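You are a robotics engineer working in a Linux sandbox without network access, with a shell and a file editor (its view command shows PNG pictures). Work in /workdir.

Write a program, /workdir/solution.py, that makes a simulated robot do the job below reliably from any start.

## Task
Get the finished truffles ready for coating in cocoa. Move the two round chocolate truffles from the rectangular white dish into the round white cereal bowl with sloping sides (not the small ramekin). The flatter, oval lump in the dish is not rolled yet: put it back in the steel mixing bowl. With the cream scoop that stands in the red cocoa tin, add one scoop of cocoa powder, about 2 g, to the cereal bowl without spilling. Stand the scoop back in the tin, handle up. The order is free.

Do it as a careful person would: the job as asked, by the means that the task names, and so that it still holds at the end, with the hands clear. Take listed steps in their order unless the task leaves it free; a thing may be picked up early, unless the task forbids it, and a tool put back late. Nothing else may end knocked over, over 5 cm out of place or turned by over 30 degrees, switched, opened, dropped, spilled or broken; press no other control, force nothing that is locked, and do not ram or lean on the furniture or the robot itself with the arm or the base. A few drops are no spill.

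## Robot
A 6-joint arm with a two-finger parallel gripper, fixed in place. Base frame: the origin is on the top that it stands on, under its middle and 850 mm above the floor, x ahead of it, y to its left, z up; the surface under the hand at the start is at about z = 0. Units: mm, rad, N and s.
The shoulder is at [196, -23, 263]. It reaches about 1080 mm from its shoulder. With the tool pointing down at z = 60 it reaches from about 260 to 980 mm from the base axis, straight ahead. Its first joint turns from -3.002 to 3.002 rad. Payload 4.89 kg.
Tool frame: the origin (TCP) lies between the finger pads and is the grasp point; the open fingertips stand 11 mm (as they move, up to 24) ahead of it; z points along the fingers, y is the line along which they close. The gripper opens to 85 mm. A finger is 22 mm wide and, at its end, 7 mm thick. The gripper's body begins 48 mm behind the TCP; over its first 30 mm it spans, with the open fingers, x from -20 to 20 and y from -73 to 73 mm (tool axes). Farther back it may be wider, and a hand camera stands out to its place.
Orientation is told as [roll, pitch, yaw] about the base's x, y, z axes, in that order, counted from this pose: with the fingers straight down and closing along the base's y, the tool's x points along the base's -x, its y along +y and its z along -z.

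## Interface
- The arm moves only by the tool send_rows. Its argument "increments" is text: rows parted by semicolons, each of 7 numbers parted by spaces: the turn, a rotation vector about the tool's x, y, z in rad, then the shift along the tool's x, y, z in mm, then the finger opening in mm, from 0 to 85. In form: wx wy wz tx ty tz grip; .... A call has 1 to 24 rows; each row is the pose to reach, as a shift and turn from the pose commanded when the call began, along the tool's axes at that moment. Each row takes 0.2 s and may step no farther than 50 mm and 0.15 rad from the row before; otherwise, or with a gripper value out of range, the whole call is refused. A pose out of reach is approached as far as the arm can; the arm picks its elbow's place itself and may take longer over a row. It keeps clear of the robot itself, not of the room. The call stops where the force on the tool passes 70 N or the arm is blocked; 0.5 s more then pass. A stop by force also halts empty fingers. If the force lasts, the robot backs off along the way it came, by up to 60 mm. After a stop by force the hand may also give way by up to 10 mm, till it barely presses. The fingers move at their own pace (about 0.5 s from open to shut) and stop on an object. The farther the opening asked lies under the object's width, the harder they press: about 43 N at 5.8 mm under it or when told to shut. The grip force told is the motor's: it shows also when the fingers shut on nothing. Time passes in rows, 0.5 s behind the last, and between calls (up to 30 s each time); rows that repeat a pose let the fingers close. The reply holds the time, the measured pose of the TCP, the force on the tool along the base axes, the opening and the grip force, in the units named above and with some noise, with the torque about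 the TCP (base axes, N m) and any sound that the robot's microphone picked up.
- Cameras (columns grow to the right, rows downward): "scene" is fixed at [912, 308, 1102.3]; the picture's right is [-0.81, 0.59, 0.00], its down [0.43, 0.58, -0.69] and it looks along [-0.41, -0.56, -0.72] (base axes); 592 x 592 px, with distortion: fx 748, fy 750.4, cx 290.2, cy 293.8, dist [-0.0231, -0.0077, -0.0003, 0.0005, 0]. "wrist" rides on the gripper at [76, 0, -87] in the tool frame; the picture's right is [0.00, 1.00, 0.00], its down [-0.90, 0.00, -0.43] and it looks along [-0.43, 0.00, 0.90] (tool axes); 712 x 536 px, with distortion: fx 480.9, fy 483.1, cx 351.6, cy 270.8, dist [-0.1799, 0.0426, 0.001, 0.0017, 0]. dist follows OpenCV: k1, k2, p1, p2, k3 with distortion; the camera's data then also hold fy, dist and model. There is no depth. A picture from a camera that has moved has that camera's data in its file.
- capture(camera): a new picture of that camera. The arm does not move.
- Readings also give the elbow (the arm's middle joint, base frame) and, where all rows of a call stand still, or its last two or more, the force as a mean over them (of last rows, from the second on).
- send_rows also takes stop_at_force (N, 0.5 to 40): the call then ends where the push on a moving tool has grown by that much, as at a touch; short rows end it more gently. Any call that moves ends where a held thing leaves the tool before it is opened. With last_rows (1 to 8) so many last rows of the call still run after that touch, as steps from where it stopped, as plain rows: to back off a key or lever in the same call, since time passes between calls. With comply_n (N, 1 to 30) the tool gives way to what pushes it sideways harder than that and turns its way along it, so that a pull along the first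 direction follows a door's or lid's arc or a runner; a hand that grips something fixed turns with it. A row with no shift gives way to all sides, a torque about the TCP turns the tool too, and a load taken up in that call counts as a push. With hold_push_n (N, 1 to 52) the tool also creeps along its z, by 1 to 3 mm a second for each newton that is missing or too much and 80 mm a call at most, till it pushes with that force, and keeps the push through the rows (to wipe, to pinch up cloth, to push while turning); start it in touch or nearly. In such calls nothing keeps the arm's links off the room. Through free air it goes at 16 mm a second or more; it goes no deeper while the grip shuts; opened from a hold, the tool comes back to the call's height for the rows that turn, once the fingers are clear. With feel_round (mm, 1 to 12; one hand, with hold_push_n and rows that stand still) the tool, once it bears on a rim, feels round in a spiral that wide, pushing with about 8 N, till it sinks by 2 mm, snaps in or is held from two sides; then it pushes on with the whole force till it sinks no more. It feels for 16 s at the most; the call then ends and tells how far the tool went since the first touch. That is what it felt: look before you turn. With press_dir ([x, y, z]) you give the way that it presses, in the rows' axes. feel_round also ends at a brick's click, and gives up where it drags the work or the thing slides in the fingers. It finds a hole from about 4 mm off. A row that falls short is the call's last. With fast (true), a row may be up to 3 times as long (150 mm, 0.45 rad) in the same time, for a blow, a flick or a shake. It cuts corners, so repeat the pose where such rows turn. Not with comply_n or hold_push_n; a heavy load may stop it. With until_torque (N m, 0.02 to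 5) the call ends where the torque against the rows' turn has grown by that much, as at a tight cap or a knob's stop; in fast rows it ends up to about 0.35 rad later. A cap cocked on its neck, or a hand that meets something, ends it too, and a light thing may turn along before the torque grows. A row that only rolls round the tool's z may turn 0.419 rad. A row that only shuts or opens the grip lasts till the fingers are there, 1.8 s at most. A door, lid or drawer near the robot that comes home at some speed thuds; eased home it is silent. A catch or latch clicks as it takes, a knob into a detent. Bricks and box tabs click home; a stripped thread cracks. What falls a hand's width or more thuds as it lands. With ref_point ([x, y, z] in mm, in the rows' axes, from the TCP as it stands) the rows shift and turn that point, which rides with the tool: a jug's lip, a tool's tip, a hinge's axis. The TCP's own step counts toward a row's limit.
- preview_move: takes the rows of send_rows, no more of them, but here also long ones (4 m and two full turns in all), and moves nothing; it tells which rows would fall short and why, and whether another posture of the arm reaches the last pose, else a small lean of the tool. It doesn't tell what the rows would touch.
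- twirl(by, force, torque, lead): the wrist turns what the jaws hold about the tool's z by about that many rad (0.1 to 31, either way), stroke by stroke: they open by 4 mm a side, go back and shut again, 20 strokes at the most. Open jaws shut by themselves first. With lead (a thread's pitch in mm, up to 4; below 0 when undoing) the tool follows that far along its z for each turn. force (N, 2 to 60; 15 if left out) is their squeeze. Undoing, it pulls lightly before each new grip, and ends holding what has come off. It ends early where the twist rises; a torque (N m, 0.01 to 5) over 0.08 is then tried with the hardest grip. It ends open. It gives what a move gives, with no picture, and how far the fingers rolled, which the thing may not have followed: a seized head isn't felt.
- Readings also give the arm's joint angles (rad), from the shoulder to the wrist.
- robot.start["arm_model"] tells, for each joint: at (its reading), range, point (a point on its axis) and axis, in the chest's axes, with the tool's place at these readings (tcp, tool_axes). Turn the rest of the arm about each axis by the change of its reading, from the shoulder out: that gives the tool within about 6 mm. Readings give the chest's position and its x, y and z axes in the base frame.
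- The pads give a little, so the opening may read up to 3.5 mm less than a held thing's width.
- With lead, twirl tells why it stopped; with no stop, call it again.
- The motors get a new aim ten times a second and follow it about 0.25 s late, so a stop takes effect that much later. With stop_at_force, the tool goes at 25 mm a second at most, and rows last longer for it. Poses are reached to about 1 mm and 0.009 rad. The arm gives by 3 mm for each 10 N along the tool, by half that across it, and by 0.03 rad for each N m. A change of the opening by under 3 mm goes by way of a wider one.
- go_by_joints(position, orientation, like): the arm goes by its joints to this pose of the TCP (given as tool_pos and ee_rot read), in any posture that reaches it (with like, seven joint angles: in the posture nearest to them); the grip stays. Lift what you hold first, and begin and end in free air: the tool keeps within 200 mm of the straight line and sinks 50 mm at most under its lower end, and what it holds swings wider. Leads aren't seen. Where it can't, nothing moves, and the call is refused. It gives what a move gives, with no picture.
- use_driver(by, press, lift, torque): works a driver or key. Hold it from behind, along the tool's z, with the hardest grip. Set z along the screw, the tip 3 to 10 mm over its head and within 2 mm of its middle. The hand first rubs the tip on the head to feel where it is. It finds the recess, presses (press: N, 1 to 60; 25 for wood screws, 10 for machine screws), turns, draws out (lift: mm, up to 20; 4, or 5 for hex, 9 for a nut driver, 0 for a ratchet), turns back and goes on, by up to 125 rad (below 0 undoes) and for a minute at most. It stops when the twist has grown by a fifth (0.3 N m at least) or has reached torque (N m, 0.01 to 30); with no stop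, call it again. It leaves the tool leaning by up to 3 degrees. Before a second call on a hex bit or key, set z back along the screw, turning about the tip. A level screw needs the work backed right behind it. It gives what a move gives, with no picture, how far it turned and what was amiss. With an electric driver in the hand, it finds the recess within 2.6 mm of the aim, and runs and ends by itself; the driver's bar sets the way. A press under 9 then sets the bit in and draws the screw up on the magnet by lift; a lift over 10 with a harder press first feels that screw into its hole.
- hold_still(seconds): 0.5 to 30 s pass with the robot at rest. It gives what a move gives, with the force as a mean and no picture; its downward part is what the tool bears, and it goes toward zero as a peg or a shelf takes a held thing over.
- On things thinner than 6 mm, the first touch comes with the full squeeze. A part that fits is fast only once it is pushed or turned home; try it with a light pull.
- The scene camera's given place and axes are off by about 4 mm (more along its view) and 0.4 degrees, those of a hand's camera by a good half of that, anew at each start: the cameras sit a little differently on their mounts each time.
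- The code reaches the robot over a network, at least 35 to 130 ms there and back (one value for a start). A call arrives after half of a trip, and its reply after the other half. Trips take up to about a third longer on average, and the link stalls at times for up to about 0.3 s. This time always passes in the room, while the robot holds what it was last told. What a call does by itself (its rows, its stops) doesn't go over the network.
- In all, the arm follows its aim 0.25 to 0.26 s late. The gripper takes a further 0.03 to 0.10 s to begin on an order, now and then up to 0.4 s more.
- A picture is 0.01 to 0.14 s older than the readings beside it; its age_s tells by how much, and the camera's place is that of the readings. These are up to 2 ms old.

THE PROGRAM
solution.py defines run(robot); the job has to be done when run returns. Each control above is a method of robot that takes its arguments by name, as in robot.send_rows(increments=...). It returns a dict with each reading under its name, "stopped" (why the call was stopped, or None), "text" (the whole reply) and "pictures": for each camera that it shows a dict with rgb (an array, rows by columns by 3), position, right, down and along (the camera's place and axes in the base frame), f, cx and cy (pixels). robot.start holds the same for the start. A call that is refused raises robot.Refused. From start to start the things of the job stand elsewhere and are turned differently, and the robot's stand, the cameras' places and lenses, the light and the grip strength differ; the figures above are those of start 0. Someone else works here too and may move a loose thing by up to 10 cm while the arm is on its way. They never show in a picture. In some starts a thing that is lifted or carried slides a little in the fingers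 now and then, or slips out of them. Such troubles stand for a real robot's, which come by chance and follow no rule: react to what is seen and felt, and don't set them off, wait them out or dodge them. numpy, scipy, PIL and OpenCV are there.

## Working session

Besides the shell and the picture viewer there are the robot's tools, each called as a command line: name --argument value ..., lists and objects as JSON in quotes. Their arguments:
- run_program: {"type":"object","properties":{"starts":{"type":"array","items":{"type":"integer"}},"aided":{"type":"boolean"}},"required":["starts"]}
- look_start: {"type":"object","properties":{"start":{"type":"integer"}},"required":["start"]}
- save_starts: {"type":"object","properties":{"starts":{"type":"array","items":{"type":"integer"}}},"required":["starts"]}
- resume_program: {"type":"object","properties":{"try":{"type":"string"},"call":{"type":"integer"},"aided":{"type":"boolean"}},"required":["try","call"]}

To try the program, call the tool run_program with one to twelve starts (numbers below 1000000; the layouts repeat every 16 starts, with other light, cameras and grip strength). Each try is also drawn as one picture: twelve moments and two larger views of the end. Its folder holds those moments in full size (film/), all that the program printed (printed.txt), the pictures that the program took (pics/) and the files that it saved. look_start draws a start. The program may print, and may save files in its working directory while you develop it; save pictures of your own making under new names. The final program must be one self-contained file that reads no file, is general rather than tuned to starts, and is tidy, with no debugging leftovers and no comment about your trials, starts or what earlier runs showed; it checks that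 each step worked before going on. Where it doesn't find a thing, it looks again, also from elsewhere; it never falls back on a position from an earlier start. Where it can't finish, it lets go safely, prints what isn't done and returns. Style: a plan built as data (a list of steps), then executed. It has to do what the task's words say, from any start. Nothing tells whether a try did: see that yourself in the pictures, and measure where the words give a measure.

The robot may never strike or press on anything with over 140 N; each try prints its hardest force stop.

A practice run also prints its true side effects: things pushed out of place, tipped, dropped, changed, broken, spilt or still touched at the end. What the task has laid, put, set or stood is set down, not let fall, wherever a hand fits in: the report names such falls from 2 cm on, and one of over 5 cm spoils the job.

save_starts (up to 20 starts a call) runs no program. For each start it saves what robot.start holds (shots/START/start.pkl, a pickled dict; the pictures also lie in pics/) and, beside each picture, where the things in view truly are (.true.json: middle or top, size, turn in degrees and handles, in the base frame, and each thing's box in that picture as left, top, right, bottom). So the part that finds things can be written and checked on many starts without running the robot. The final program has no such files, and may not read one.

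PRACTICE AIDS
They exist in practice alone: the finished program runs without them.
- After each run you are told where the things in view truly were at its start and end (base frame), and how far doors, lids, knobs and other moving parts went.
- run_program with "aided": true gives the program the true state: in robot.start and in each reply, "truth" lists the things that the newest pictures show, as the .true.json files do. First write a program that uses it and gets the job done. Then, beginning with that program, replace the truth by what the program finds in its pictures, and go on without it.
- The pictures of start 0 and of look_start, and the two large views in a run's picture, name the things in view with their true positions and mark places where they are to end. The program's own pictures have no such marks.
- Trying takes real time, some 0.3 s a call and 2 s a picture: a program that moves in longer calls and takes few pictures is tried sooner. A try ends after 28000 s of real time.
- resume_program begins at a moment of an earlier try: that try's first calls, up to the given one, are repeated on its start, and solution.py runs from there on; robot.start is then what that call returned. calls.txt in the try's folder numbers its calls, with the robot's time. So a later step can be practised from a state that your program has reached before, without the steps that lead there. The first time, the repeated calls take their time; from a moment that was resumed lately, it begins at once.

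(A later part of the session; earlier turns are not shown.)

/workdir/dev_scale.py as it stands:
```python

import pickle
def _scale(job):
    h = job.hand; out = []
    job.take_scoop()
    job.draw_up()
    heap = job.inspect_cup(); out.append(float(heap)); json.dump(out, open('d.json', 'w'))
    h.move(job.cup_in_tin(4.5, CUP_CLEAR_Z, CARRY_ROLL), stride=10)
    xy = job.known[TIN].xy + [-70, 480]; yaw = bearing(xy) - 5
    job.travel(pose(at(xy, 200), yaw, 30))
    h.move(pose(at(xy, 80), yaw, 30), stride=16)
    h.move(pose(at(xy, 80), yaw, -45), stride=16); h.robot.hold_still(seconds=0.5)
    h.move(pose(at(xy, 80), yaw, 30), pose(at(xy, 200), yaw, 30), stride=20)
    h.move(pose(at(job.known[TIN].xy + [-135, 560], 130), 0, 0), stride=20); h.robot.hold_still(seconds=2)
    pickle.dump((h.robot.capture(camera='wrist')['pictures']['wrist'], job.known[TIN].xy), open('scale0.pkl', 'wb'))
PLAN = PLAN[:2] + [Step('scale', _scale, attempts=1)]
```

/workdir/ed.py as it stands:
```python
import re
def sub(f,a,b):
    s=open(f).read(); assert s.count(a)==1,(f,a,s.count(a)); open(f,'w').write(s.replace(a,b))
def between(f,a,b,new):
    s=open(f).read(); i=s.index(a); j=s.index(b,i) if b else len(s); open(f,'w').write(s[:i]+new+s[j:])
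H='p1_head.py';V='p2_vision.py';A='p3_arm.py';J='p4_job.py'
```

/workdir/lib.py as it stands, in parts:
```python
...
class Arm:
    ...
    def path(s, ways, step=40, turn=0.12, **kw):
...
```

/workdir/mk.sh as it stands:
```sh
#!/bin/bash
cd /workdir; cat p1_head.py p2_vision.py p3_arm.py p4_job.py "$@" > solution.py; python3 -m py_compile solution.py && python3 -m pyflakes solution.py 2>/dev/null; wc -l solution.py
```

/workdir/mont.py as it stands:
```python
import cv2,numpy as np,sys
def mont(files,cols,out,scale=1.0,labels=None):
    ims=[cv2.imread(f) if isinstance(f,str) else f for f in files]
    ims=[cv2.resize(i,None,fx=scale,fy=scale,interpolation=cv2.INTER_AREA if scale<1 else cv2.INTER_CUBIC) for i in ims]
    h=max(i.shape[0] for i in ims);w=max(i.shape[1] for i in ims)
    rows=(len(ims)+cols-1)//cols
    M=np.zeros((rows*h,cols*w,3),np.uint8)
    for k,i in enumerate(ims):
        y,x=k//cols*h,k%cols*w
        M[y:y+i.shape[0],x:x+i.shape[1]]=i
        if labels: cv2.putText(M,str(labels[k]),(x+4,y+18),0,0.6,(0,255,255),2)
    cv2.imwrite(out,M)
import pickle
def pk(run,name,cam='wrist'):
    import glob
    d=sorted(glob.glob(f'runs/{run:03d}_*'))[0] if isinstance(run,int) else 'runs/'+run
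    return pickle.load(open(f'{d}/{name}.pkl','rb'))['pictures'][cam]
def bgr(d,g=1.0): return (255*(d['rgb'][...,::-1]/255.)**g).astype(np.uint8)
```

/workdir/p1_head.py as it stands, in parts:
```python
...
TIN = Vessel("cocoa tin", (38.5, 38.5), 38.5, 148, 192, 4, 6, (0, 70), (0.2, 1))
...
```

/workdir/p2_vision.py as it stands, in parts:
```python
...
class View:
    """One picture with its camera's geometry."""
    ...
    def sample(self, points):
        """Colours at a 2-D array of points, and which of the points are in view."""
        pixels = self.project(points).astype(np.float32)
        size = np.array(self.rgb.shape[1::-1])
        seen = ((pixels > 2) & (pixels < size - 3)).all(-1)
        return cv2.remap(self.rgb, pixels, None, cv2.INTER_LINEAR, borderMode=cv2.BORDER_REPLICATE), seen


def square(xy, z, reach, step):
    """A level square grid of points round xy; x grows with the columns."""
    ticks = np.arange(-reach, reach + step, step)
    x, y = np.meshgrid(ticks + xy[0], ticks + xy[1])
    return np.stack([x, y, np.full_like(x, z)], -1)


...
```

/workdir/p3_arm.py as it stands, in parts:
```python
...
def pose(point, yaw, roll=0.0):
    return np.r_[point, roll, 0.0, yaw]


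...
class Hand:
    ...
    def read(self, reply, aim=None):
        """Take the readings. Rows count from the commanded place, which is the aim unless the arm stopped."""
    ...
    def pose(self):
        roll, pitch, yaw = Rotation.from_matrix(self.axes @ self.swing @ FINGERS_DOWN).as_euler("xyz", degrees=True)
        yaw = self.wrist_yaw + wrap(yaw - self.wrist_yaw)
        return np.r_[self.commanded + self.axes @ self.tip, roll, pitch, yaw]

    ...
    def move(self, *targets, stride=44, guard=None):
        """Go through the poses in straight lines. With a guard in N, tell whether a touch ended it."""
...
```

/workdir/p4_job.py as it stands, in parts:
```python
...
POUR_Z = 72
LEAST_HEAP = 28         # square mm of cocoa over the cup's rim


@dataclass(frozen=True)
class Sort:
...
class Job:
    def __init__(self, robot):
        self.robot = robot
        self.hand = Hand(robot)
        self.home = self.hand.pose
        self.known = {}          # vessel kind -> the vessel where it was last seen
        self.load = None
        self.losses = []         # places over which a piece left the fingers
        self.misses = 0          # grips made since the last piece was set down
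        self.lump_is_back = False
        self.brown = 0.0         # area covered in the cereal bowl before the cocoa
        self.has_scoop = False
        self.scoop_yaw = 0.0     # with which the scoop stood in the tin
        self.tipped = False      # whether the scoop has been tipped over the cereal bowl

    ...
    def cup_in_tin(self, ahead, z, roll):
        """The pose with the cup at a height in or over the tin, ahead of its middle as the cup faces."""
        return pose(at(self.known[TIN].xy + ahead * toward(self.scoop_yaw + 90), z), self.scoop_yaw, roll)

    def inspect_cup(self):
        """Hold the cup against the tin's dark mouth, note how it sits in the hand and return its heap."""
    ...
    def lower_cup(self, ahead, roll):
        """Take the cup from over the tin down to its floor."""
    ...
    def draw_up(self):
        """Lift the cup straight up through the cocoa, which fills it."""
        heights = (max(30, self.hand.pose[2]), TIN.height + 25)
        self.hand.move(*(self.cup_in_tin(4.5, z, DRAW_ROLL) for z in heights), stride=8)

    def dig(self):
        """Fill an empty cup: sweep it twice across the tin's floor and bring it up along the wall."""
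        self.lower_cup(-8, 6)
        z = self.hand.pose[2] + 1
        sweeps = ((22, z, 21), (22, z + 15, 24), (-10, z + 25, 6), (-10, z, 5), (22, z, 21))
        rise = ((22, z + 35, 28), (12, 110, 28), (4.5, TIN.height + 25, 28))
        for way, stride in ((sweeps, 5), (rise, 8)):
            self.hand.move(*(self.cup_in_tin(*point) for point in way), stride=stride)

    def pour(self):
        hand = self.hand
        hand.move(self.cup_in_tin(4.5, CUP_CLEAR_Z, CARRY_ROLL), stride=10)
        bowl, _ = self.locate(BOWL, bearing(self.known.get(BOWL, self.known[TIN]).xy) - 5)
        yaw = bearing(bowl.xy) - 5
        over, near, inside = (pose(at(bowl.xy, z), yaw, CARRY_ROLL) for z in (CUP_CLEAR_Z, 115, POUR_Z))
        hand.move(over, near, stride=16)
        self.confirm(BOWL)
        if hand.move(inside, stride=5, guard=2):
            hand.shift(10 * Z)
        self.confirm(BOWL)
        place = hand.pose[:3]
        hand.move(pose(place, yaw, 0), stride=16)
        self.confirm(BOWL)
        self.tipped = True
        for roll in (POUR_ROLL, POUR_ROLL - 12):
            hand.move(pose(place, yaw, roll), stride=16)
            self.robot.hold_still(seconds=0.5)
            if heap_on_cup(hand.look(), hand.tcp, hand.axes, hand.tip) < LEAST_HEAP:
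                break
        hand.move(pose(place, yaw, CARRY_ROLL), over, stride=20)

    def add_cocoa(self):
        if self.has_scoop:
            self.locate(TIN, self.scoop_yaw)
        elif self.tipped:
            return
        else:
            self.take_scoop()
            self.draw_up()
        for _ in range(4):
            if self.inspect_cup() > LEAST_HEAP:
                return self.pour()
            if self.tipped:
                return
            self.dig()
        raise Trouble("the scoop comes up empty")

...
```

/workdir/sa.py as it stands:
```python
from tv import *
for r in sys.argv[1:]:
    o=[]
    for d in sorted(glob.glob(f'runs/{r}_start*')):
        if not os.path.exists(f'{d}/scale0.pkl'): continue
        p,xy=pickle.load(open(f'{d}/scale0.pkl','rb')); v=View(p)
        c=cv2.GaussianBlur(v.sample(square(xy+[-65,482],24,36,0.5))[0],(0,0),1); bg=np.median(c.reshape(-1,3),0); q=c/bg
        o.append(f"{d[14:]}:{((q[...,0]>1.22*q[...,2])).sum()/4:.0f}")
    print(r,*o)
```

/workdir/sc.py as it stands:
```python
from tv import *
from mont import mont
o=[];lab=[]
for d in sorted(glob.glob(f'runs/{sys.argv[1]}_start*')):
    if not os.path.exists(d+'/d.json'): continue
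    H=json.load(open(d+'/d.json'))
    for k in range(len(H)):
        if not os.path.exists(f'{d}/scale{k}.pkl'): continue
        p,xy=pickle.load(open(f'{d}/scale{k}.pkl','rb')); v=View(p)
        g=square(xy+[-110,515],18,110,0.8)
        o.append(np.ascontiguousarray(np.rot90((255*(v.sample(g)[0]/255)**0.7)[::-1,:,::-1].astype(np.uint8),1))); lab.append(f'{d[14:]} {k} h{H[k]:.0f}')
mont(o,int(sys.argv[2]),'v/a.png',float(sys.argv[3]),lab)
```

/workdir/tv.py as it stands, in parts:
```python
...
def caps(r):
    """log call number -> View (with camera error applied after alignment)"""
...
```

run_program --starts '[200,201,202,203,204,205,206,207,208,209,210,211]'

```text
start 200: the program ran to its end; ended at 91 s after 38 calls; force stops 0; side effects: spilled 3 ml or g; cocoa scoop is still touched; something was spilt; picture: runs/033_start200/film.png
truly, at the start (base frame, mm): chocolate truffle middle [688.0, -537.0, 20.0]; cereal bowl middle [612.0, -327.0, 34.0], turned -156.0 degrees; chocolate truffle middle [683.0, -587.0, 21.0]; truffle mix lump middle [633.0, -636.0, 16.0]; steel mixing bowl middle [247.0, -613.0, 55.0], turned 6.0 degrees; cream scoop middle [507.0, -150.0, 96.0], turned 180.0 degrees; red cocoa tin middle [530.0, -150.0, 74.0], turned -90.0 degrees; chocolate truffle mix middle [249.0, -610.0, 17.0]; food processor bowl middle [333.0, -261.0, 73.0], turned -155.0 degrees; wooden spatula middle [367.0, -249.0, 85.0], turned 10.0 degrees
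truly, at the end (base frame, mm): chocolate truffle middle [688.0, -537.0, 20.0]; cereal bowl middle [612.0, -327.0, 34.0], turned -156.0 degrees; chocolate truffle middle [683.0, -587.0, 21.0]; truffle mix lump middle [633.0, -636.0, 16.0]; steel mixing bowl middle [247.0, -613.0, 55.0], turned 6.0 degrees; cream scoop middle [393.0, 404.0, 206.0], turned -173.0 degrees; red cocoa tin middle [530.0, -150.0, 74.0], turned -90.0 degrees; kitchen scale middle [420.0, 360.0, 9.0], turned -90.0 degrees; kitchen scale tare button middle [334.0, 305.0, 19.0], slid to -0.0 (shut 0.0, open 2.0)
truly, parts that move: kitchen scale tare button slides from 0 (shut) to 2 (open) mm: -0 at the start, -0 to -0 on the way, -0 at the end
All done.

start 201: the program ran to its end; ended at 102 s after 46 calls; force stops 0; side effects: cocoa scoop is still touched; something was spilt; picture: runs/033_start201/film.png
truly, at the start (base frame, mm): chocolate truffle middle [688.0, -487.0, 20.0]; cereal bowl middle [635.0, -264.0, 34.0], turned -164.0 degrees; chocolate truffle middle [683.0, -537.0, 21.0]; truffle mix lump middle [633.0, -586.0, 16.0]; steel mixing bowl middle [320.0, -583.0, 55.0], turned 89.0 degrees; cream scoop middle [507.0, -100.0, 96.0], turned 180.0 degrees; red cocoa tin middle [530.0, -100.0, 74.0], turned -90.0 degrees; wooden spatula middle [367.0, -199.0, 85.0], turned 10.0 degrees; food processor bowl middle [333.0, -211.0, 73.0], turned -155.0 degrees; chocolate truffle mix middle [317.0, -581.0, 17.0]
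truly, at the end (base frame, mm): chocolate truffle middle [688.0, -487.0, 20.0]; cereal bowl middle [635.0, -264.0, 34.0], turned -164.0 degrees; chocolate truffle middle [683.0, -537.0, 21.0]; truffle mix lump middle [633.0, -586.0, 16.0]; steel mixing bowl middle [320.0, -583.0, 55.0], turned 89.0 degrees; cream scoop middle [397.0, 452.0, 204.0], turned 126.0 degrees; red cocoa tin middle [530.0, -100.0, 74.0], turned -90.0 degrees; kitchen scale middle [420.0, 410.0, 9.0], turned -90.0 degrees; kitchen scale tare button middle [334.0, 355.0, 19.0], slid to -0.0 (shut 0.0, open 2.0); ramekin middle [220.0, 210.0, 23.0], turned -90.0 degrees
truly, parts that move: kitchen scale tare button slides from 0 (shut) to 2 (open) mm: -0 at the start, -0 to -0 on the way, -0 at the end
All done.

start 202: the program ran to its end; ended at 98 s after 43 calls; force stops 0; side effects: cocoa scoop is still touched; something was spilt; picture: runs/033_start202/film.png
truly, at the start (base frame, mm): chocolate truffle middle [688.0, -538.0, 20.0]; cereal bowl middle [615.0, -355.0, 34.0], turned 13.0 degrees; chocolate truffle middle [683.0, -588.0, 21.0]; truffle mix lump middle [633.0, -636.0, 16.0]; steel mixing bowl middle [283.0, -599.0, 55.0], turned 97.0 degrees; cream scoop middle [507.0, -150.0, 96.0], turned 180.0 degrees; red cocoa tin middle [530.0, -150.0, 74.0], turned -90.0 degrees; wooden spatula middle [366.0, -249.0, 85.0], turned 10.0 degrees; food processor bowl middle [333.0, -261.0, 73.0], turned -155.0 degrees; sponge middle [330.0, 0.0, 16.0]
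truly, at the end (base frame, mm): chocolate truffle middle [688.0, -538.0, 20.0]; cereal bowl middle [615.0, -355.0, 34.0], turned 13.0 degrees; chocolate truffle middle [683.0, -588.0, 21.0]; truffle mix lump middle [633.0, -636.0, 16.0]; steel mixing bowl middle [283.0, -599.0, 55.0], turned 97.0 degrees; cream scoop middle [395.0, 402.0, 206.0], turned -133.0 degrees; red cocoa tin middle [530.0, -150.0, 74.0], turned -90.0 degrees; kitchen scale middle [420.0, 360.0, 9.0], turned -90.0 degrees; kitchen scale tare button middle [334.0, 305.0, 19.0], slid to -0.0 (shut 0.0, open 2.0)
truly, parts that move: kitchen scale tare button slides from 0 (shut) to 2 (open) mm: -0 at the start, -0 to -0 on the way, -0 at the end
All done.

start 203: the program ran to its end; ended at 90 s after 38 calls; force stops 0; side effects: cocoa scoop is still touched; something was spilt; picture: runs/033_start203/film.png
truly, at the start (base frame, mm): chocolate truffle middle [688.0, -437.0, 20.0]; cereal bowl middle [667.0, -243.0, 34.0], turned 84.0 degrees; chocolate truffle middle [683.0, -487.0, 21.0]; truffle mix lump middle [633.0, -536.0, 16.0]; steel mixing bowl middle [285.0, -509.0, 55.0], turned -75.0 degrees; cream scoop middle [507.0, -50.0, 96.0], turned 180.0 degrees; red cocoa tin middle [530.0, -50.0, 74.0], turned -90.0 degrees; cocoa tin top [530.0, -50.0, 4.0], turned -90.0 degrees; wooden spatula middle [367.0, -149.0, 85.0], turned 10.0 degrees; food processor bowl middle [333.0, -161.0, 73.0], turned -155.0 degrees
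truly, at the end (base frame, mm): chocolate truffle middle [688.0, -437.0, 20.0]; cereal bowl middle [667.0, -243.0, 34.0], turned 84.0 degrees; chocolate truffle middle [683.0, -487.0, 21.0]; truffle mix lump middle [633.0, -536.0, 16.0]; steel mixing bowl middle [285.0, -509.0, 55.0], turned -75.0 degrees; cream scoop middle [397.0, 503.0, 206.0], turned -8.0 degrees; red cocoa tin middle [530.0, -50.0, 74.0], turned -90.0 degrees; kitchen scale middle [420.0, 460.0, 9.0], turned -90.0 degrees; kitchen scale tare button middle [334.0, 405.0, 19.0], slid to -0.0 (shut 0.0, open 2.0); ramekin middle [220.0, 260.0, 23.0], turned -90.0 degrees
truly, parts that move: kitchen scale tare button slides from 0 (shut) to 2 (open) mm: -0 at the start, -0 to -0 on the way, -0 at the end
All done.

start 204: the program ran to its end; ended at 99 s after 43 calls; force stops 0; side effects: cocoa scoop is still touched; something was spilt; picture: runs/033_start204/film.png
truly, at the start (base frame, mm): chocolate truffle middle [688.0, -487.0, 20.0]; cereal bowl middle [587.0, -306.0, 34.0], turned -104.0 degrees; chocolate truffle middle [683.0, -537.0, 21.0]; truffle mix lump middle [633.0, -586.0, 16.0]; steel mixing bowl middle [298.0, -585.0, 55.0], turned -70.0 degrees; cream scoop middle [507.0, -100.0, 96.0], turned 180.0 degrees; red cocoa tin middle [530.0, -100.0, 74.0], turned -90.0 degrees; cocoa tin top [530.0, -100.0, 4.0], turned -90.0 degrees; wooden spatula middle [367.0, -199.0, 85.0], turned 10.0 degrees; sponge middle [330.0, 50.0, 16.0]; food processor bowl middle [333.0, -211.0, 73.0], turned -155.0 degrees
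truly, at the end (base frame, mm): chocolate truffle middle [688.0, -487.0, 20.0]; cereal bowl middle [587.0, -306.0, 34.0], turned -104.0 degrees; chocolate truffle middle [683.0, -537.0, 21.0]; truffle mix lump middle [633.0, -586.0, 16.0]; steel mixing bowl middle [298.0, -585.0, 55.0], turned -70.0 degrees; cream scoop middle [395.0, 456.0, 206.0], turned -76.0 degrees; red cocoa tin middle [530.0, -100.0, 74.0], turned -90.0 degrees; kitchen scale middle [420.0, 410.0, 9.0], turned -90.0 degrees; kitchen scale tare button middle [334.0, 355.0, 19.0], slid to -0.0 (shut 0.0, open 2.0); ramekin middle [220.0, 210.0, 23.0], turned -90.0 degrees
truly, parts that move: kitchen scale tare button slides from 0 (shut) to 2 (open) mm: -0 at the start, -0 to -0 on the way, -0 at the end
All done.

start 205: the program ran to its end; ended at 97 s after 44 calls; force stops 0; side effects: cocoa scoop is still touched; something was spilt; picture: runs/033_start205/film.png
truly, at the start (base frame, mm): chocolate truffle middle [688.0, -488.0, 20.0]; cereal bowl middle [597.0, -264.0, 34.0], turned 133.0 degrees; chocolate truffle middle [683.0, -538.0, 21.0]; truffle mix lump middle [633.0, -586.0, 16.0]; steel mixing bowl middle [313.0, -552.0, 55.0], turned -67.0 degrees; cream scoop middle [507.0, -100.0, 96.0], turned 180.0 degrees; red cocoa tin middle [530.0, -100.0, 74.0], turned -90.0 degrees; cocoa tin top [530.0, -100.0, 4.0], turned -90.0 degrees; wooden spatula middle [366.0, -199.0, 85.0], turned 10.0 degrees
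truly, at the end (base frame, mm): chocolate truffle middle [688.0, -488.0, 20.0]; cereal bowl middle [597.0, -264.0, 34.0], turned 133.0 degrees; chocolate truffle middle [683.0, -538.0, 21.0]; truffle mix lump middle [633.0, -586.0, 16.0]; steel mixing bowl middle [313.0, -552.0, 55.0], turned -67.0 degrees; cream scoop middle [395.0, 454.0, 205.0], turned -159.0 degrees; red cocoa tin middle [530.0, -100.0, 74.0], turned -90.0 degrees; kitchen scale middle [420.0, 410.0, 9.0], turned -90.0 degrees; kitchen scale tare button middle [334.0, 355.0, 19.0], slid to -0.0 (shut 0.0, open 2.0)
truly, parts that move: kitchen scale tare button slides from 0 (shut) to 2 (open) mm: -0 at the start, -0 to -0 on the way, -0 at the end
All done.

start 206: the program ran to its end; ended at 93 s after 41 calls; force stops 0; side effects: cocoa scoop is still touched; something was spilt; picture: runs/033_start206/film.png
truly, at the start (base frame, mm): chocolate truffle middle [688.0, -487.0, 20.0]; cereal bowl middle [571.0, -263.0, 34.0], turned 99.0 degrees; chocolate truffle middle [683.0, -537.0, 21.0]; truffle mix lump middle [633.0, -586.0, 16.0]; steel mixing bowl middle [316.0, -599.0, 55.0], turned -101.0 degrees; cream scoop middle [507.0, -100.0, 96.0], turned 180.0 degrees; red cocoa tin middle [530.0, -100.0, 74.0], turned -90.0 degrees; wooden spatula middle [367.0, -199.0, 85.0], turned 10.0 degrees; food processor bowl middle [333.0, -211.0, 73.0], turned -155.0 degrees
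truly, at the end (base frame, mm): chocolate truffle middle [688.0, -487.0, 20.0]; cereal bowl middle [571.0, -263.0, 34.0], turned 99.0 degrees; chocolate truffle middle [683.0, -537.0, 21.0]; truffle mix lump middle [633.0, -586.0, 16.0]; steel mixing bowl middle [316.0, -599.0, 55.0], turned -101.0 degrees; cream scoop middle [393.0, 452.0, 205.0], turned -177.0 degrees; red cocoa tin middle [530.0, -100.0, 74.0], turned -90.0 degrees; kitchen scale middle [420.0, 410.0, 9.0], turned -90.0 degrees; kitchen scale tare button middle [334.0, 355.0, 19.0], slid to -0.0 (shut 0.0, open 2.0); lid middle [190.0, 450.0, 59.0], turned -90.0 degrees; food box middle [190.0, 450.0, 30.0], turned -90.0 degrees; ramekin middle [220.0, 210.0, 23.0], turned -90.0 degrees
truly, parts that move: kitchen scale tare button slides from 0 (shut) to 2 (open) mm: -0 at the start, -0 to -0 on the way, -0 at the end
All done.

start 207: the program ran to its end; ended at 95 s after 41 calls; force stops 0; side effects: cocoa scoop is still touched; something was spilt; picture: runs/033_start207/film.png
truly, at the start (base frame, mm): chocolate truffle middle [688.0, -488.0, 20.0]; cereal bowl middle [647.0, -324.0, 34.0], turned -80.0 degrees; chocolate truffle middle [683.0, -538.0, 21.0]; truffle mix lump middle [633.0, -586.0, 16.0]; steel mixing bowl middle [165.0, -553.0, 55.0], turned 97.0 degrees; cream scoop middle [507.0, -100.0, 96.0], turned 180.0 degrees; red cocoa tin middle [530.0, -100.0, 74.0], turned -90.0 degrees; cocoa tin top [530.0, -100.0, 4.0], turned -90.0 degrees; chocolate truffle mix middle [162.0, -552.0, 17.0]
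truly, at the end (base frame, mm): chocolate truffle middle [688.0, -488.0, 20.0]; cereal bowl middle [647.0, -324.0, 34.0], turned -80.0 degrees; chocolate truffle middle [683.0, -538.0, 21.0]; truffle mix lump middle [633.0, -586.0, 16.0]; steel mixing bowl middle [165.0, -553.0, 55.0], turned 97.0 degrees; cream scoop middle [392.0, 455.0, 210.0], turned -21.0 degrees; red cocoa tin middle [529.0, -100.0, 74.0], turned -90.0 degrees; kitchen scale middle [420.0, 410.0, 9.0], turned -90.0 degrees; kitchen scale tare button middle [334.0, 355.0, 19.0], slid to -0.0 (shut 0.0, open 2.0); ramekin middle [220.0, 210.0, 23.0], turned -90.0 degrees
truly, parts that move: kitchen scale tare button slides from 0 (shut) to 2 (open) mm: -0 at the start, -0 to -0 on the way, -0 at the end
All done.

start 208: the program ran to its end; ended at 96 s after 40 calls; force stops 0; side effects: cocoa scoop is still touched; something was spilt; picture: runs/033_start208/film.png
truly, at the start (base frame, mm): chocolate truffle middle [688.0, -537.0, 20.0]; cereal bowl middle [636.0, -379.0, 34.0], turned 5.0 degrees; chocolate truffle middle [683.0, -587.0, 21.0]; truffle mix lump middle [633.0, -636.0, 16.0]; steel mixing bowl middle [248.0, -574.0, 55.0], turned 81.0 degrees; cream scoop middle [507.0, -150.0, 96.0], turned 180.0 degrees; red cocoa tin middle [530.0, -150.0, 74.0], turned -90.0 degrees; sponge middle [330.0, 0.0, 16.0]; wooden spatula middle [367.0, -249.0, 85.0], turned 10.0 degrees
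truly, at the end (base frame, mm): chocolate truffle middle [688.0, -537.0, 20.0]; cereal bowl middle [636.0, -379.0, 34.0], turned 5.0 degrees; chocolate truffle middle [683.0, -587.0, 21.0]; truffle mix lump middle [633.0, -636.0, 16.0]; steel mixing bowl middle [248.0, -574.0, 55.0], turned 81.0 degrees; cream scoop middle [395.0, 406.0, 208.0], turned -95.0 degrees; red cocoa tin middle [529.0, -150.0, 74.0], turned -90.0 degrees; kitchen scale middle [420.0, 360.0, 9.0], turned -90.0 degrees; kitchen scale tare button middle [334.0, 305.0, 19.0], slid to -0.0 (shut 0.0, open 2.0); ramekin middle [220.0, 160.0, 23.0], turned -90.0 degrees
truly, parts that move: kitchen scale tare button slides from 0 (shut) to 2 (open) mm: -0 at the start, -0 to -0 on the way, -0 at the end
All done.

start 209: the program ran to its end; ended at 95 s after 41 calls; force stops 0; side effects: cocoa scoop is still touched; something was spilt; picture: runs/033_start209/film.png
truly, at the start (base frame, mm): chocolate truffle middle [688.0, -537.0, 20.0]; cereal bowl middle [686.0, -288.0, 34.0], turned -8.0 degrees; chocolate truffle middle [683.0, -587.0, 21.0]; truffle mix lump middle [633.0, -636.0, 16.0]; steel mixing bowl middle [280.0, -658.0, 55.0], turned 179.0 degrees; cream scoop middle [507.0, -150.0, 96.0], turned 180.0 degrees; red cocoa tin middle [530.0, -150.0, 74.0], turned -90.0 degrees; wooden spatula middle [367.0, -249.0, 85.0], turned 10.0 degrees; food processor bowl middle [333.0, -261.0, 73.0], turned -155.0 degrees; chocolate truffle mix middle [278.0, -661.0, 17.0]
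truly, at the end (base frame, mm): chocolate truffle middle [688.0, -537.0, 20.0]; cereal bowl middle [686.0, -288.0, 34.0], turned -8.0 degrees; chocolate truffle middle [683.0, -587.0, 21.0]; truffle mix lump middle [633.0, -636.0, 16.0]; steel mixing bowl middle [280.0, -658.0, 55.0], turned 179.0 degrees; cream scoop middle [396.0, 404.0, 207.0], turned -12.0 degrees; red cocoa tin middle [530.0, -150.0, 74.0], turned -90.0 degrees; kitchen scale middle [420.0, 360.0, 9.0], turned -90.0 degrees; kitchen scale tare button middle [334.0, 305.0, 19.0], slid to -0.0 (shut 0.0, open 2.0)
truly, parts that move: kitchen scale tare button slides from 0 (shut) to 2 (open) mm: -0 at the start, -0 to -0 on the way, -0 at the end
All done.

start 210: the program ran to its end; ended at 97 s after 43 calls; force stops 0; side effects: cocoa scoop is still touched; something was spilt; picture: runs/033_start210/film.png
truly, at the start (base frame, mm): chocolate truffle middle [688.0, -488.0, 20.0]; cereal bowl middle [628.0, -304.0, 34.0], turned -97.0 degrees; chocolate truffle middle [683.0, -538.0, 21.0]; truffle mix lump middle [633.0, -586.0, 16.0]; steel mixing bowl middle [151.0, -516.0, 55.0], turned 85.0 degrees; cream scoop middle [507.0, -100.0, 96.0], turned 180.0 degrees; red cocoa tin middle [530.0, -100.0, 74.0], turned -90.0 degrees; wooden spatula middle [366.0, -199.0, 85.0], turned 10.0 degrees; food processor bowl middle [333.0, -211.0, 73.0], turned -155.0 degrees; chocolate truffle mix middle [148.0, -514.0, 17.0]
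truly, at the end (base frame, mm): chocolate truffle middle [688.0, -488.0, 20.0]; cereal bowl middle [628.0, -304.0, 34.0], turned -97.0 degrees; chocolate truffle middle [683.0, -538.0, 21.0]; truffle mix lump middle [633.0, -586.0, 16.0]; steel mixing bowl middle [151.0, -516.0, 55.0], turned 85.0 degrees; cream scoop middle [396.0, 455.0, 207.0], turned -31.0 degrees; red cocoa tin middle [530.0, -100.0, 74.0], turned -90.0 degrees; kitchen scale middle [420.0, 410.0, 9.0], turned -90.0 degrees; kitchen scale tare button middle [334.0, 355.0, 19.0], slid to -0.0 (shut 0.0, open 2.0)
truly, parts that move: kitchen scale tare button slides from 0 (shut) to 2 (open) mm: -0 at the start, -0 to -0 on the way, -0 at the end
All done.

start 211: the program ran to its end; ended at 106 s after 52 calls; force stops 0; side effects: cocoa scoop is still touched; picture: runs/033_start211/film.png
truly, at the start (base frame, mm): chocolate truffle middle [688.0, -537.0, 20.0]; cereal bowl middle [684.0, -234.0, 34.0], turned -177.0 degrees; chocolate truffle middle [683.0, -587.0, 21.0]; truffle mix lump middle [633.0, -636.0, 16.0]; steel mixing bowl middle [342.0, -577.0, 55.0], turned 94.0 degrees; cream scoop middle [507.0, -150.0, 96.0], turned 180.0 degrees; red cocoa tin middle [530.0, -150.0, 74.0], turned -90.0 degrees; wooden spatula middle [367.0, -249.0, 85.0], turned 10.0 degrees; food processor bowl middle [333.0, -261.0, 73.0], turned -155.0 degrees
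truly, at the end (base frame, mm): chocolate truffle middle [688.0, -537.0, 20.0]; cereal bowl middle [684.0, -234.0, 34.0], turned -177.0 degrees; chocolate truffle middle [683.0, -587.0, 21.0]; truffle mix lump middle [633.0, -636.0, 16.0]; steel mixing bowl middle [342.0, -577.0, 55.0], turned 94.0 degrees; cream scoop middle [395.0, 404.0, 205.0], turned -139.0 degrees; red cocoa tin middle [530.0, -150.0, 74.0], turned -90.0 degrees; kitchen scale middle [420.0, 360.0, 9.0], turned -90.0 degrees; kitchen scale tare button middle [334.0, 305.0, 19.0], slid to -0.0 (shut 0.0, open 2.0); ramekin middle [220.0, 160.0, 23.0], turned -90.0 degrees
truly, parts that move: kitchen scale tare button slides from 0 (shut) to 2 (open) mm: -0 at the start, -0 to -0 on the way, -0 at the end
All done.
```

```bash
cd /workdir && python3 sc.py 033 6 0.7; python3 sa.py 033; for d in runs/033_*; do echo $d $(cat $d/ser.json); done
```

```text
033 200:729 201:506 202:815 203:726 204:723 205:620 206:648 207:584 208:424 209:702 210:102 211:178
runs/033_start200 [166, 131, 93, 176]
runs/033_start201 [118, 54, 132, 114, 108, 95]
runs/033_start202 [129, 106, 126, 93, 148]
runs/033_start203 [183, 182, 131, 200]
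runs/033_start204 [153, 140, 163, 115, 165]
runs/033_start205 [173, 89, 111, 120, 97, 146]
runs/033_start206 [128, 105, 161, 101, 138]
runs/033_start207 [158, 143, 232, 153, 166]
runs/033_start208 [134, 108, 83, 134]
runs/033_start209 [202, 149, 138, 82, 194]
runs/033_start210 [170, 149, 141, 75, 50]
runs/033_start211 [50, 62, 109, 114, 110, 94, 57, 56]
```

View /workdir/v/a.png

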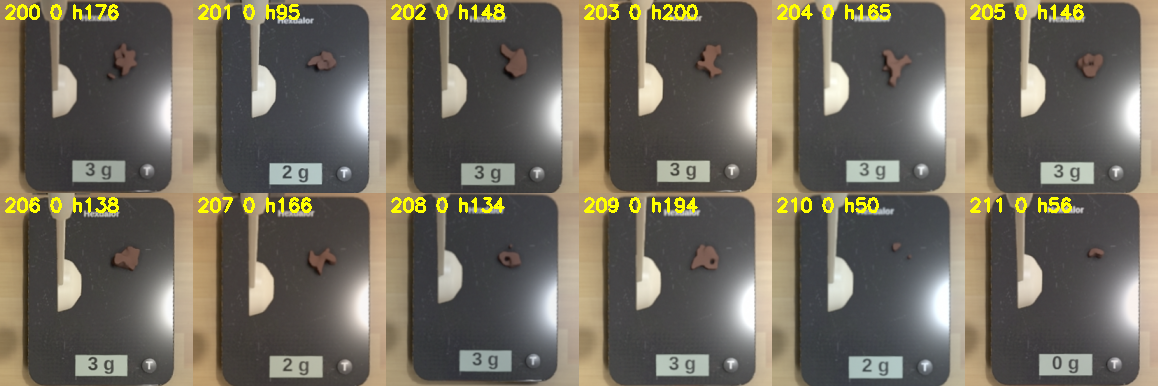

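```bash
cd /workdir && cat tv.py mont.py; python3 - <<'E'
from tv import *
from mont import mont
o=[];lab=[]
for r in ('033_start200','033_start201','033_start207','033_start210'):
    C=caps(r)
    vs=[(n,v) for n,v in C.items() if any('heap_on_cup' in x for x in v.res)]
    for n,v in (vs+[vs[-1]]*6)[:6]:
        o.append(v.rgb[100:300,250:450,::-1].astype(np.uint8)); lab.append(r[9:]+' '+v.res[-1].split()[-1])
mont(o,6,'v/a.png',1.0,lab)
E
```

```text
import pickle,glob,json,sys,time,os
exec(open('p1_head.py').read()+open('p2_vision.py').read())
NAMES={'white ceramic dish':DISH,'cereal bowl':BOWL,'steel mixing bowl':STEEL,'red cocoa tin':TIN,'food processor bowl':PROCESSOR}
def truth(s):
    t=json.load(open(f'shots/{s%16}/pics/000_scene.true.json'))['things']; T={x['name']:np.array(x['centre'][:2]) for x in t if 'centre' in x}
    T['white ceramic dish']=T['red cocoa tin']+[107,-474]; T['food processor bowl']=T['red cocoa tin']+[-197,-111]+ 25*np.array([-.42,-.9])
    return T
def shot(s,c='scene'): return View(pickle.load(open(f'shots/{s}/start.pkl','rb'))['pictures'][c])
def pv(r,n,c='wrist'): return View(pickle.load(open(f'runs/{r}/{n}.pkl','rb'))['pictures'][c])
def fmt(f,t): return '   --    ' if f is None else '%4.0f,%4.0f'%tuple(f.xy-t)
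def pic(r,n,shift=(0,0,0)):
    f=glob.glob(f'runs/{r}/pics/{n:03d}_*.png')[0]; d=json.load(open(f[:-4]+'.json')); d['rgb']=cv2.imread(f)[...,::-1]
    return View(d,shift)
CAM=np.array([[0,1,0],[-0.903,0,-0.43],[-0.43,0,0.903]])
def tool(v):
    R=v.axes.T@CAM; return v.origin-R@[76,0,-87],R
def im(v): return np.ascontiguousarray(v.rgb[...,::-1].astype(np.uint8))
def caps(r):
    """log call number -> View (with camera error applied after alignment)"""
    L=open(f'runs/{r}/log.txt').read().split('\n'); files=[f for f in sorted(glob.glob(f'runs/{r}/pics/*.png')) if not os.path.basename(f).startswith('000')]
    out={}; err=np.zeros(3); k=0
    for i,l in enumerate(L):
        if l.startswith('camera error'): err=np.array(l.split('[')[1].strip(' ]').split(),float)
        if ' capture ' in l:
            f=files[k]; k+=1; d=json.load(open(f[:-4]+'.json')); d['rgb']=cv2.imread(f)[...,::-1]
            v=View(d)
            if 'wrist' in l: v.tcp,v.R=tool(v); v.origin=v.origin+v.R@err
            j=i+1; v.res=[]
            while j<len(L) and L[j].startswith('    '): v.res.append(L[j].strip()); j+=1
            out[int(l.split()[0])]=v
    return out
import cv2,numpy as np,sys
def mont(files,cols,out,scale=1.0,labels=None):
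    ims=[cv2.imread(f) if isinstance(f,str) else f for f in files]
    ims=[cv2.resize(i,None,fx=scale,fy=scale,interpolation=cv2.INTER_AREA if scale<1 else cv2.INTER_CUBIC) for i in ims]
    h=max(i.shape[0] for i in ims);w=max(i.shape[1] for i in ims)
    rows=(len(ims)+cols-1)//cols
    M=np.zeros((rows*h,cols*w,3),np.uint8)
    for k,i in enumerate(ims):
        y,x=k//cols*h,k%cols*w
        M[y:y+i.shape[0],x:x+i.shape[1]]=i
        if labels: cv2.putText(M,str(labels[k]),(x+4,y+18),0,0.6,(0,255,255),2)
    cv2.imwrite(out,M)
import pickle
def pk(run,name,cam='wrist'):
    import glob
    d=sorted(glob.glob(f'runs/{run:03d}_*'))[0] if isinstance(run,int) else 'runs/'+run
    return pickle.load(open(f'{d}/{name}.pkl','rb'))['pictures'][cam]
def bgr(d,g=1.0): return (255*(d['rgb'][...,::-1]/255.)**g).astype(np.uint8)
```

View /workdir/v/a.png

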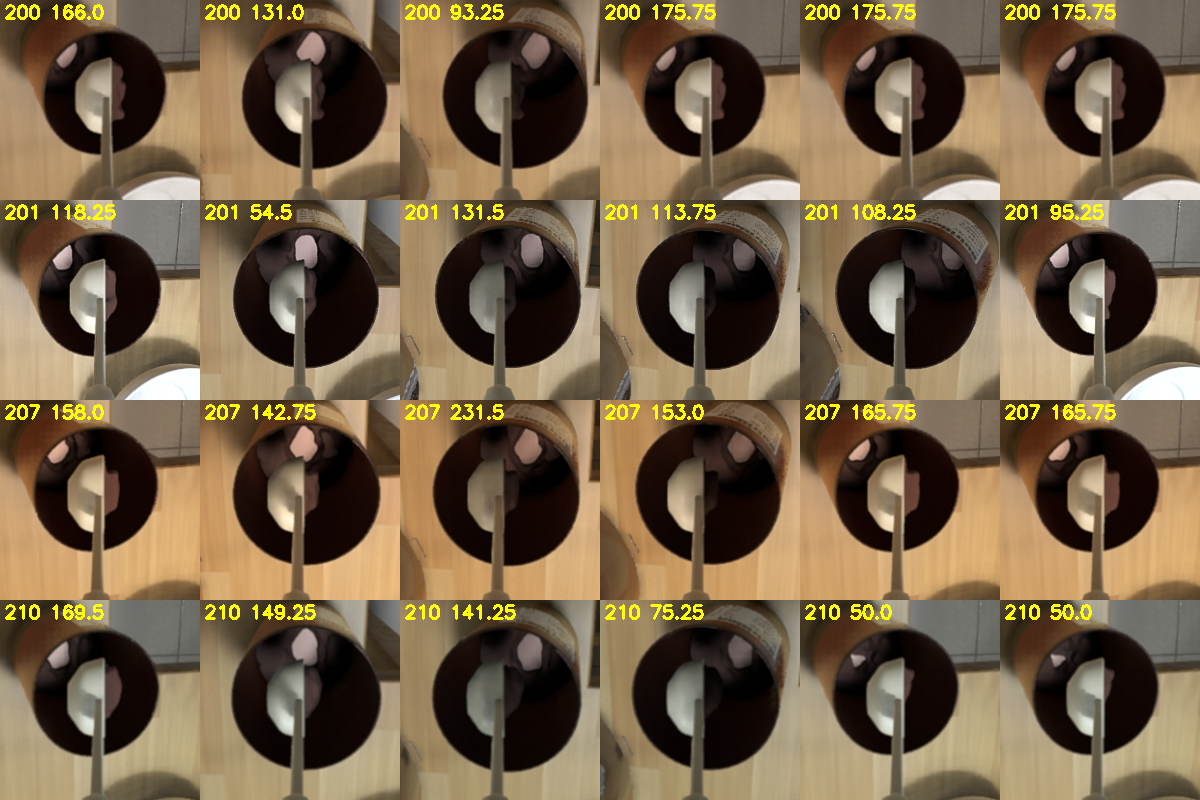

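```bash
cd /workdir && python3 - <<'E'
from tv import *
from mont import mont
it=[]
for r in ('025','026','027','029'):
  for d in sorted(glob.glob(f'runs/{r}_start*')):
    if not os.path.exists(d+'/d.json') or not os.path.exists(d+'/scale0.pkl'): continue
    H=json.load(open(d+'/d.json'))
    p,xy=pickle.load(open(f'{d}/scale0.pkl','rb')); v=View(p)
    g=square(xy+[-110,515],18,110,0.8)
    im_=np.ascontiguousarray(np.rot90((255*(v.sample(g)[0]/255)**0.7)[::-1,:,::-1].astype(np.uint8),1))
    it.append((H[0],np.ascontiguousarray(im_[170:276,90:220])))
it.sort(key=lambda t:t[0])
mont([i for _,i in it],12,'v/a.png',0.75,['%.0f'%h for h,_ in it])
E
```

```text
(no output)
```

View /workdir/v/a.png

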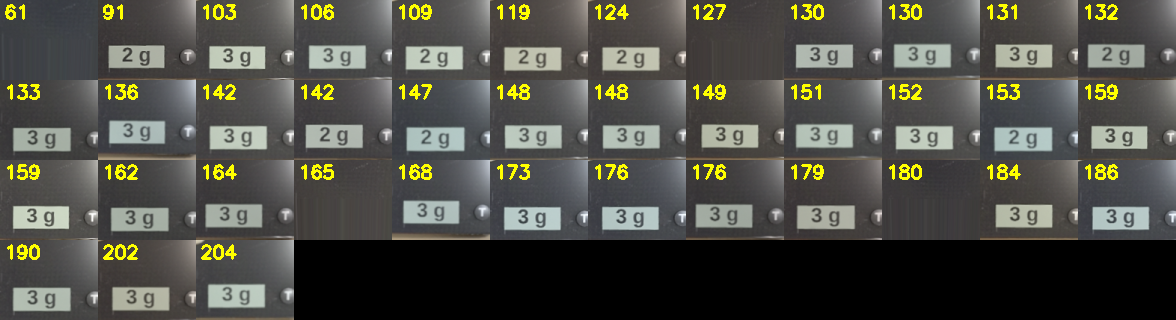

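```bash
cd /workdir && python3 - <<'E'
from ed import *
sub(J,"LEAST_HEAP = 28         # square mm of cocoa over the cup's rim\n",
"""LEAST_HEAP = 28         # square mm of cocoa over the cup's rim
FAIR_HEAP = 95          # a cup with a bigger heap holds well over 2 g
TRIM_ROLLS = (-12, -16, -19, -21, -23, -25, -27)
""")
sub(J,"""        self.tipped = False      #""","""        self.trimmed = False     # whether the present heap has been brought down to size
        self.tipped = False      #""")
sub(J,'''        heights = (max(30, self.hand.pose[2]), TIN.height + 25)
''','''        self.trimmed = False
        heights = (max(30, self.hand.pose[2]), TIN.height + 25)
''')
sub(J,'''        self.lower_cup(-8, 6)
''','''        self.trimmed = False
        self.lower_cup(-8, 6)
''')
sub(J,'''    def pour(self):
''','''    def trim_heap(self):
        """Tip an overfull cup in the tin's mouth, further each time, until some falls back; return the heap."""
        heap = self.inspect_cup()
        for roll in TRIM_ROLLS:
            if self.trimmed or heap <= FAIR_HEAP:
                break
            upright = self.cup_in_tin(-3, TIN.height + 10, 8)
            self.hand.move(upright, self.cup_in_tin(-3, TIN.height, roll), stride=14)
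            self.robot.hold_still(seconds=1)
            self.hand.move(upright, stride=14)
            before, heap = heap, self.inspect_cup()
            self.trimmed = heap < before - 22
        self.trimmed = True
        return heap

    def pour(self):
''')
sub(J,"if self.inspect_cup() > LEAST_HEAP:","if self.trim_heap() > LEAST_HEAP:")
s=open('dev_scale.py').read()
s=s.replace("heap = job.inspect_cup();","heap = job.trim_heap();")
open('dev_scale.py','w').write(s)
E
./mk.sh dev.py dev_scale.py
```

```text
1181 solution.py
```

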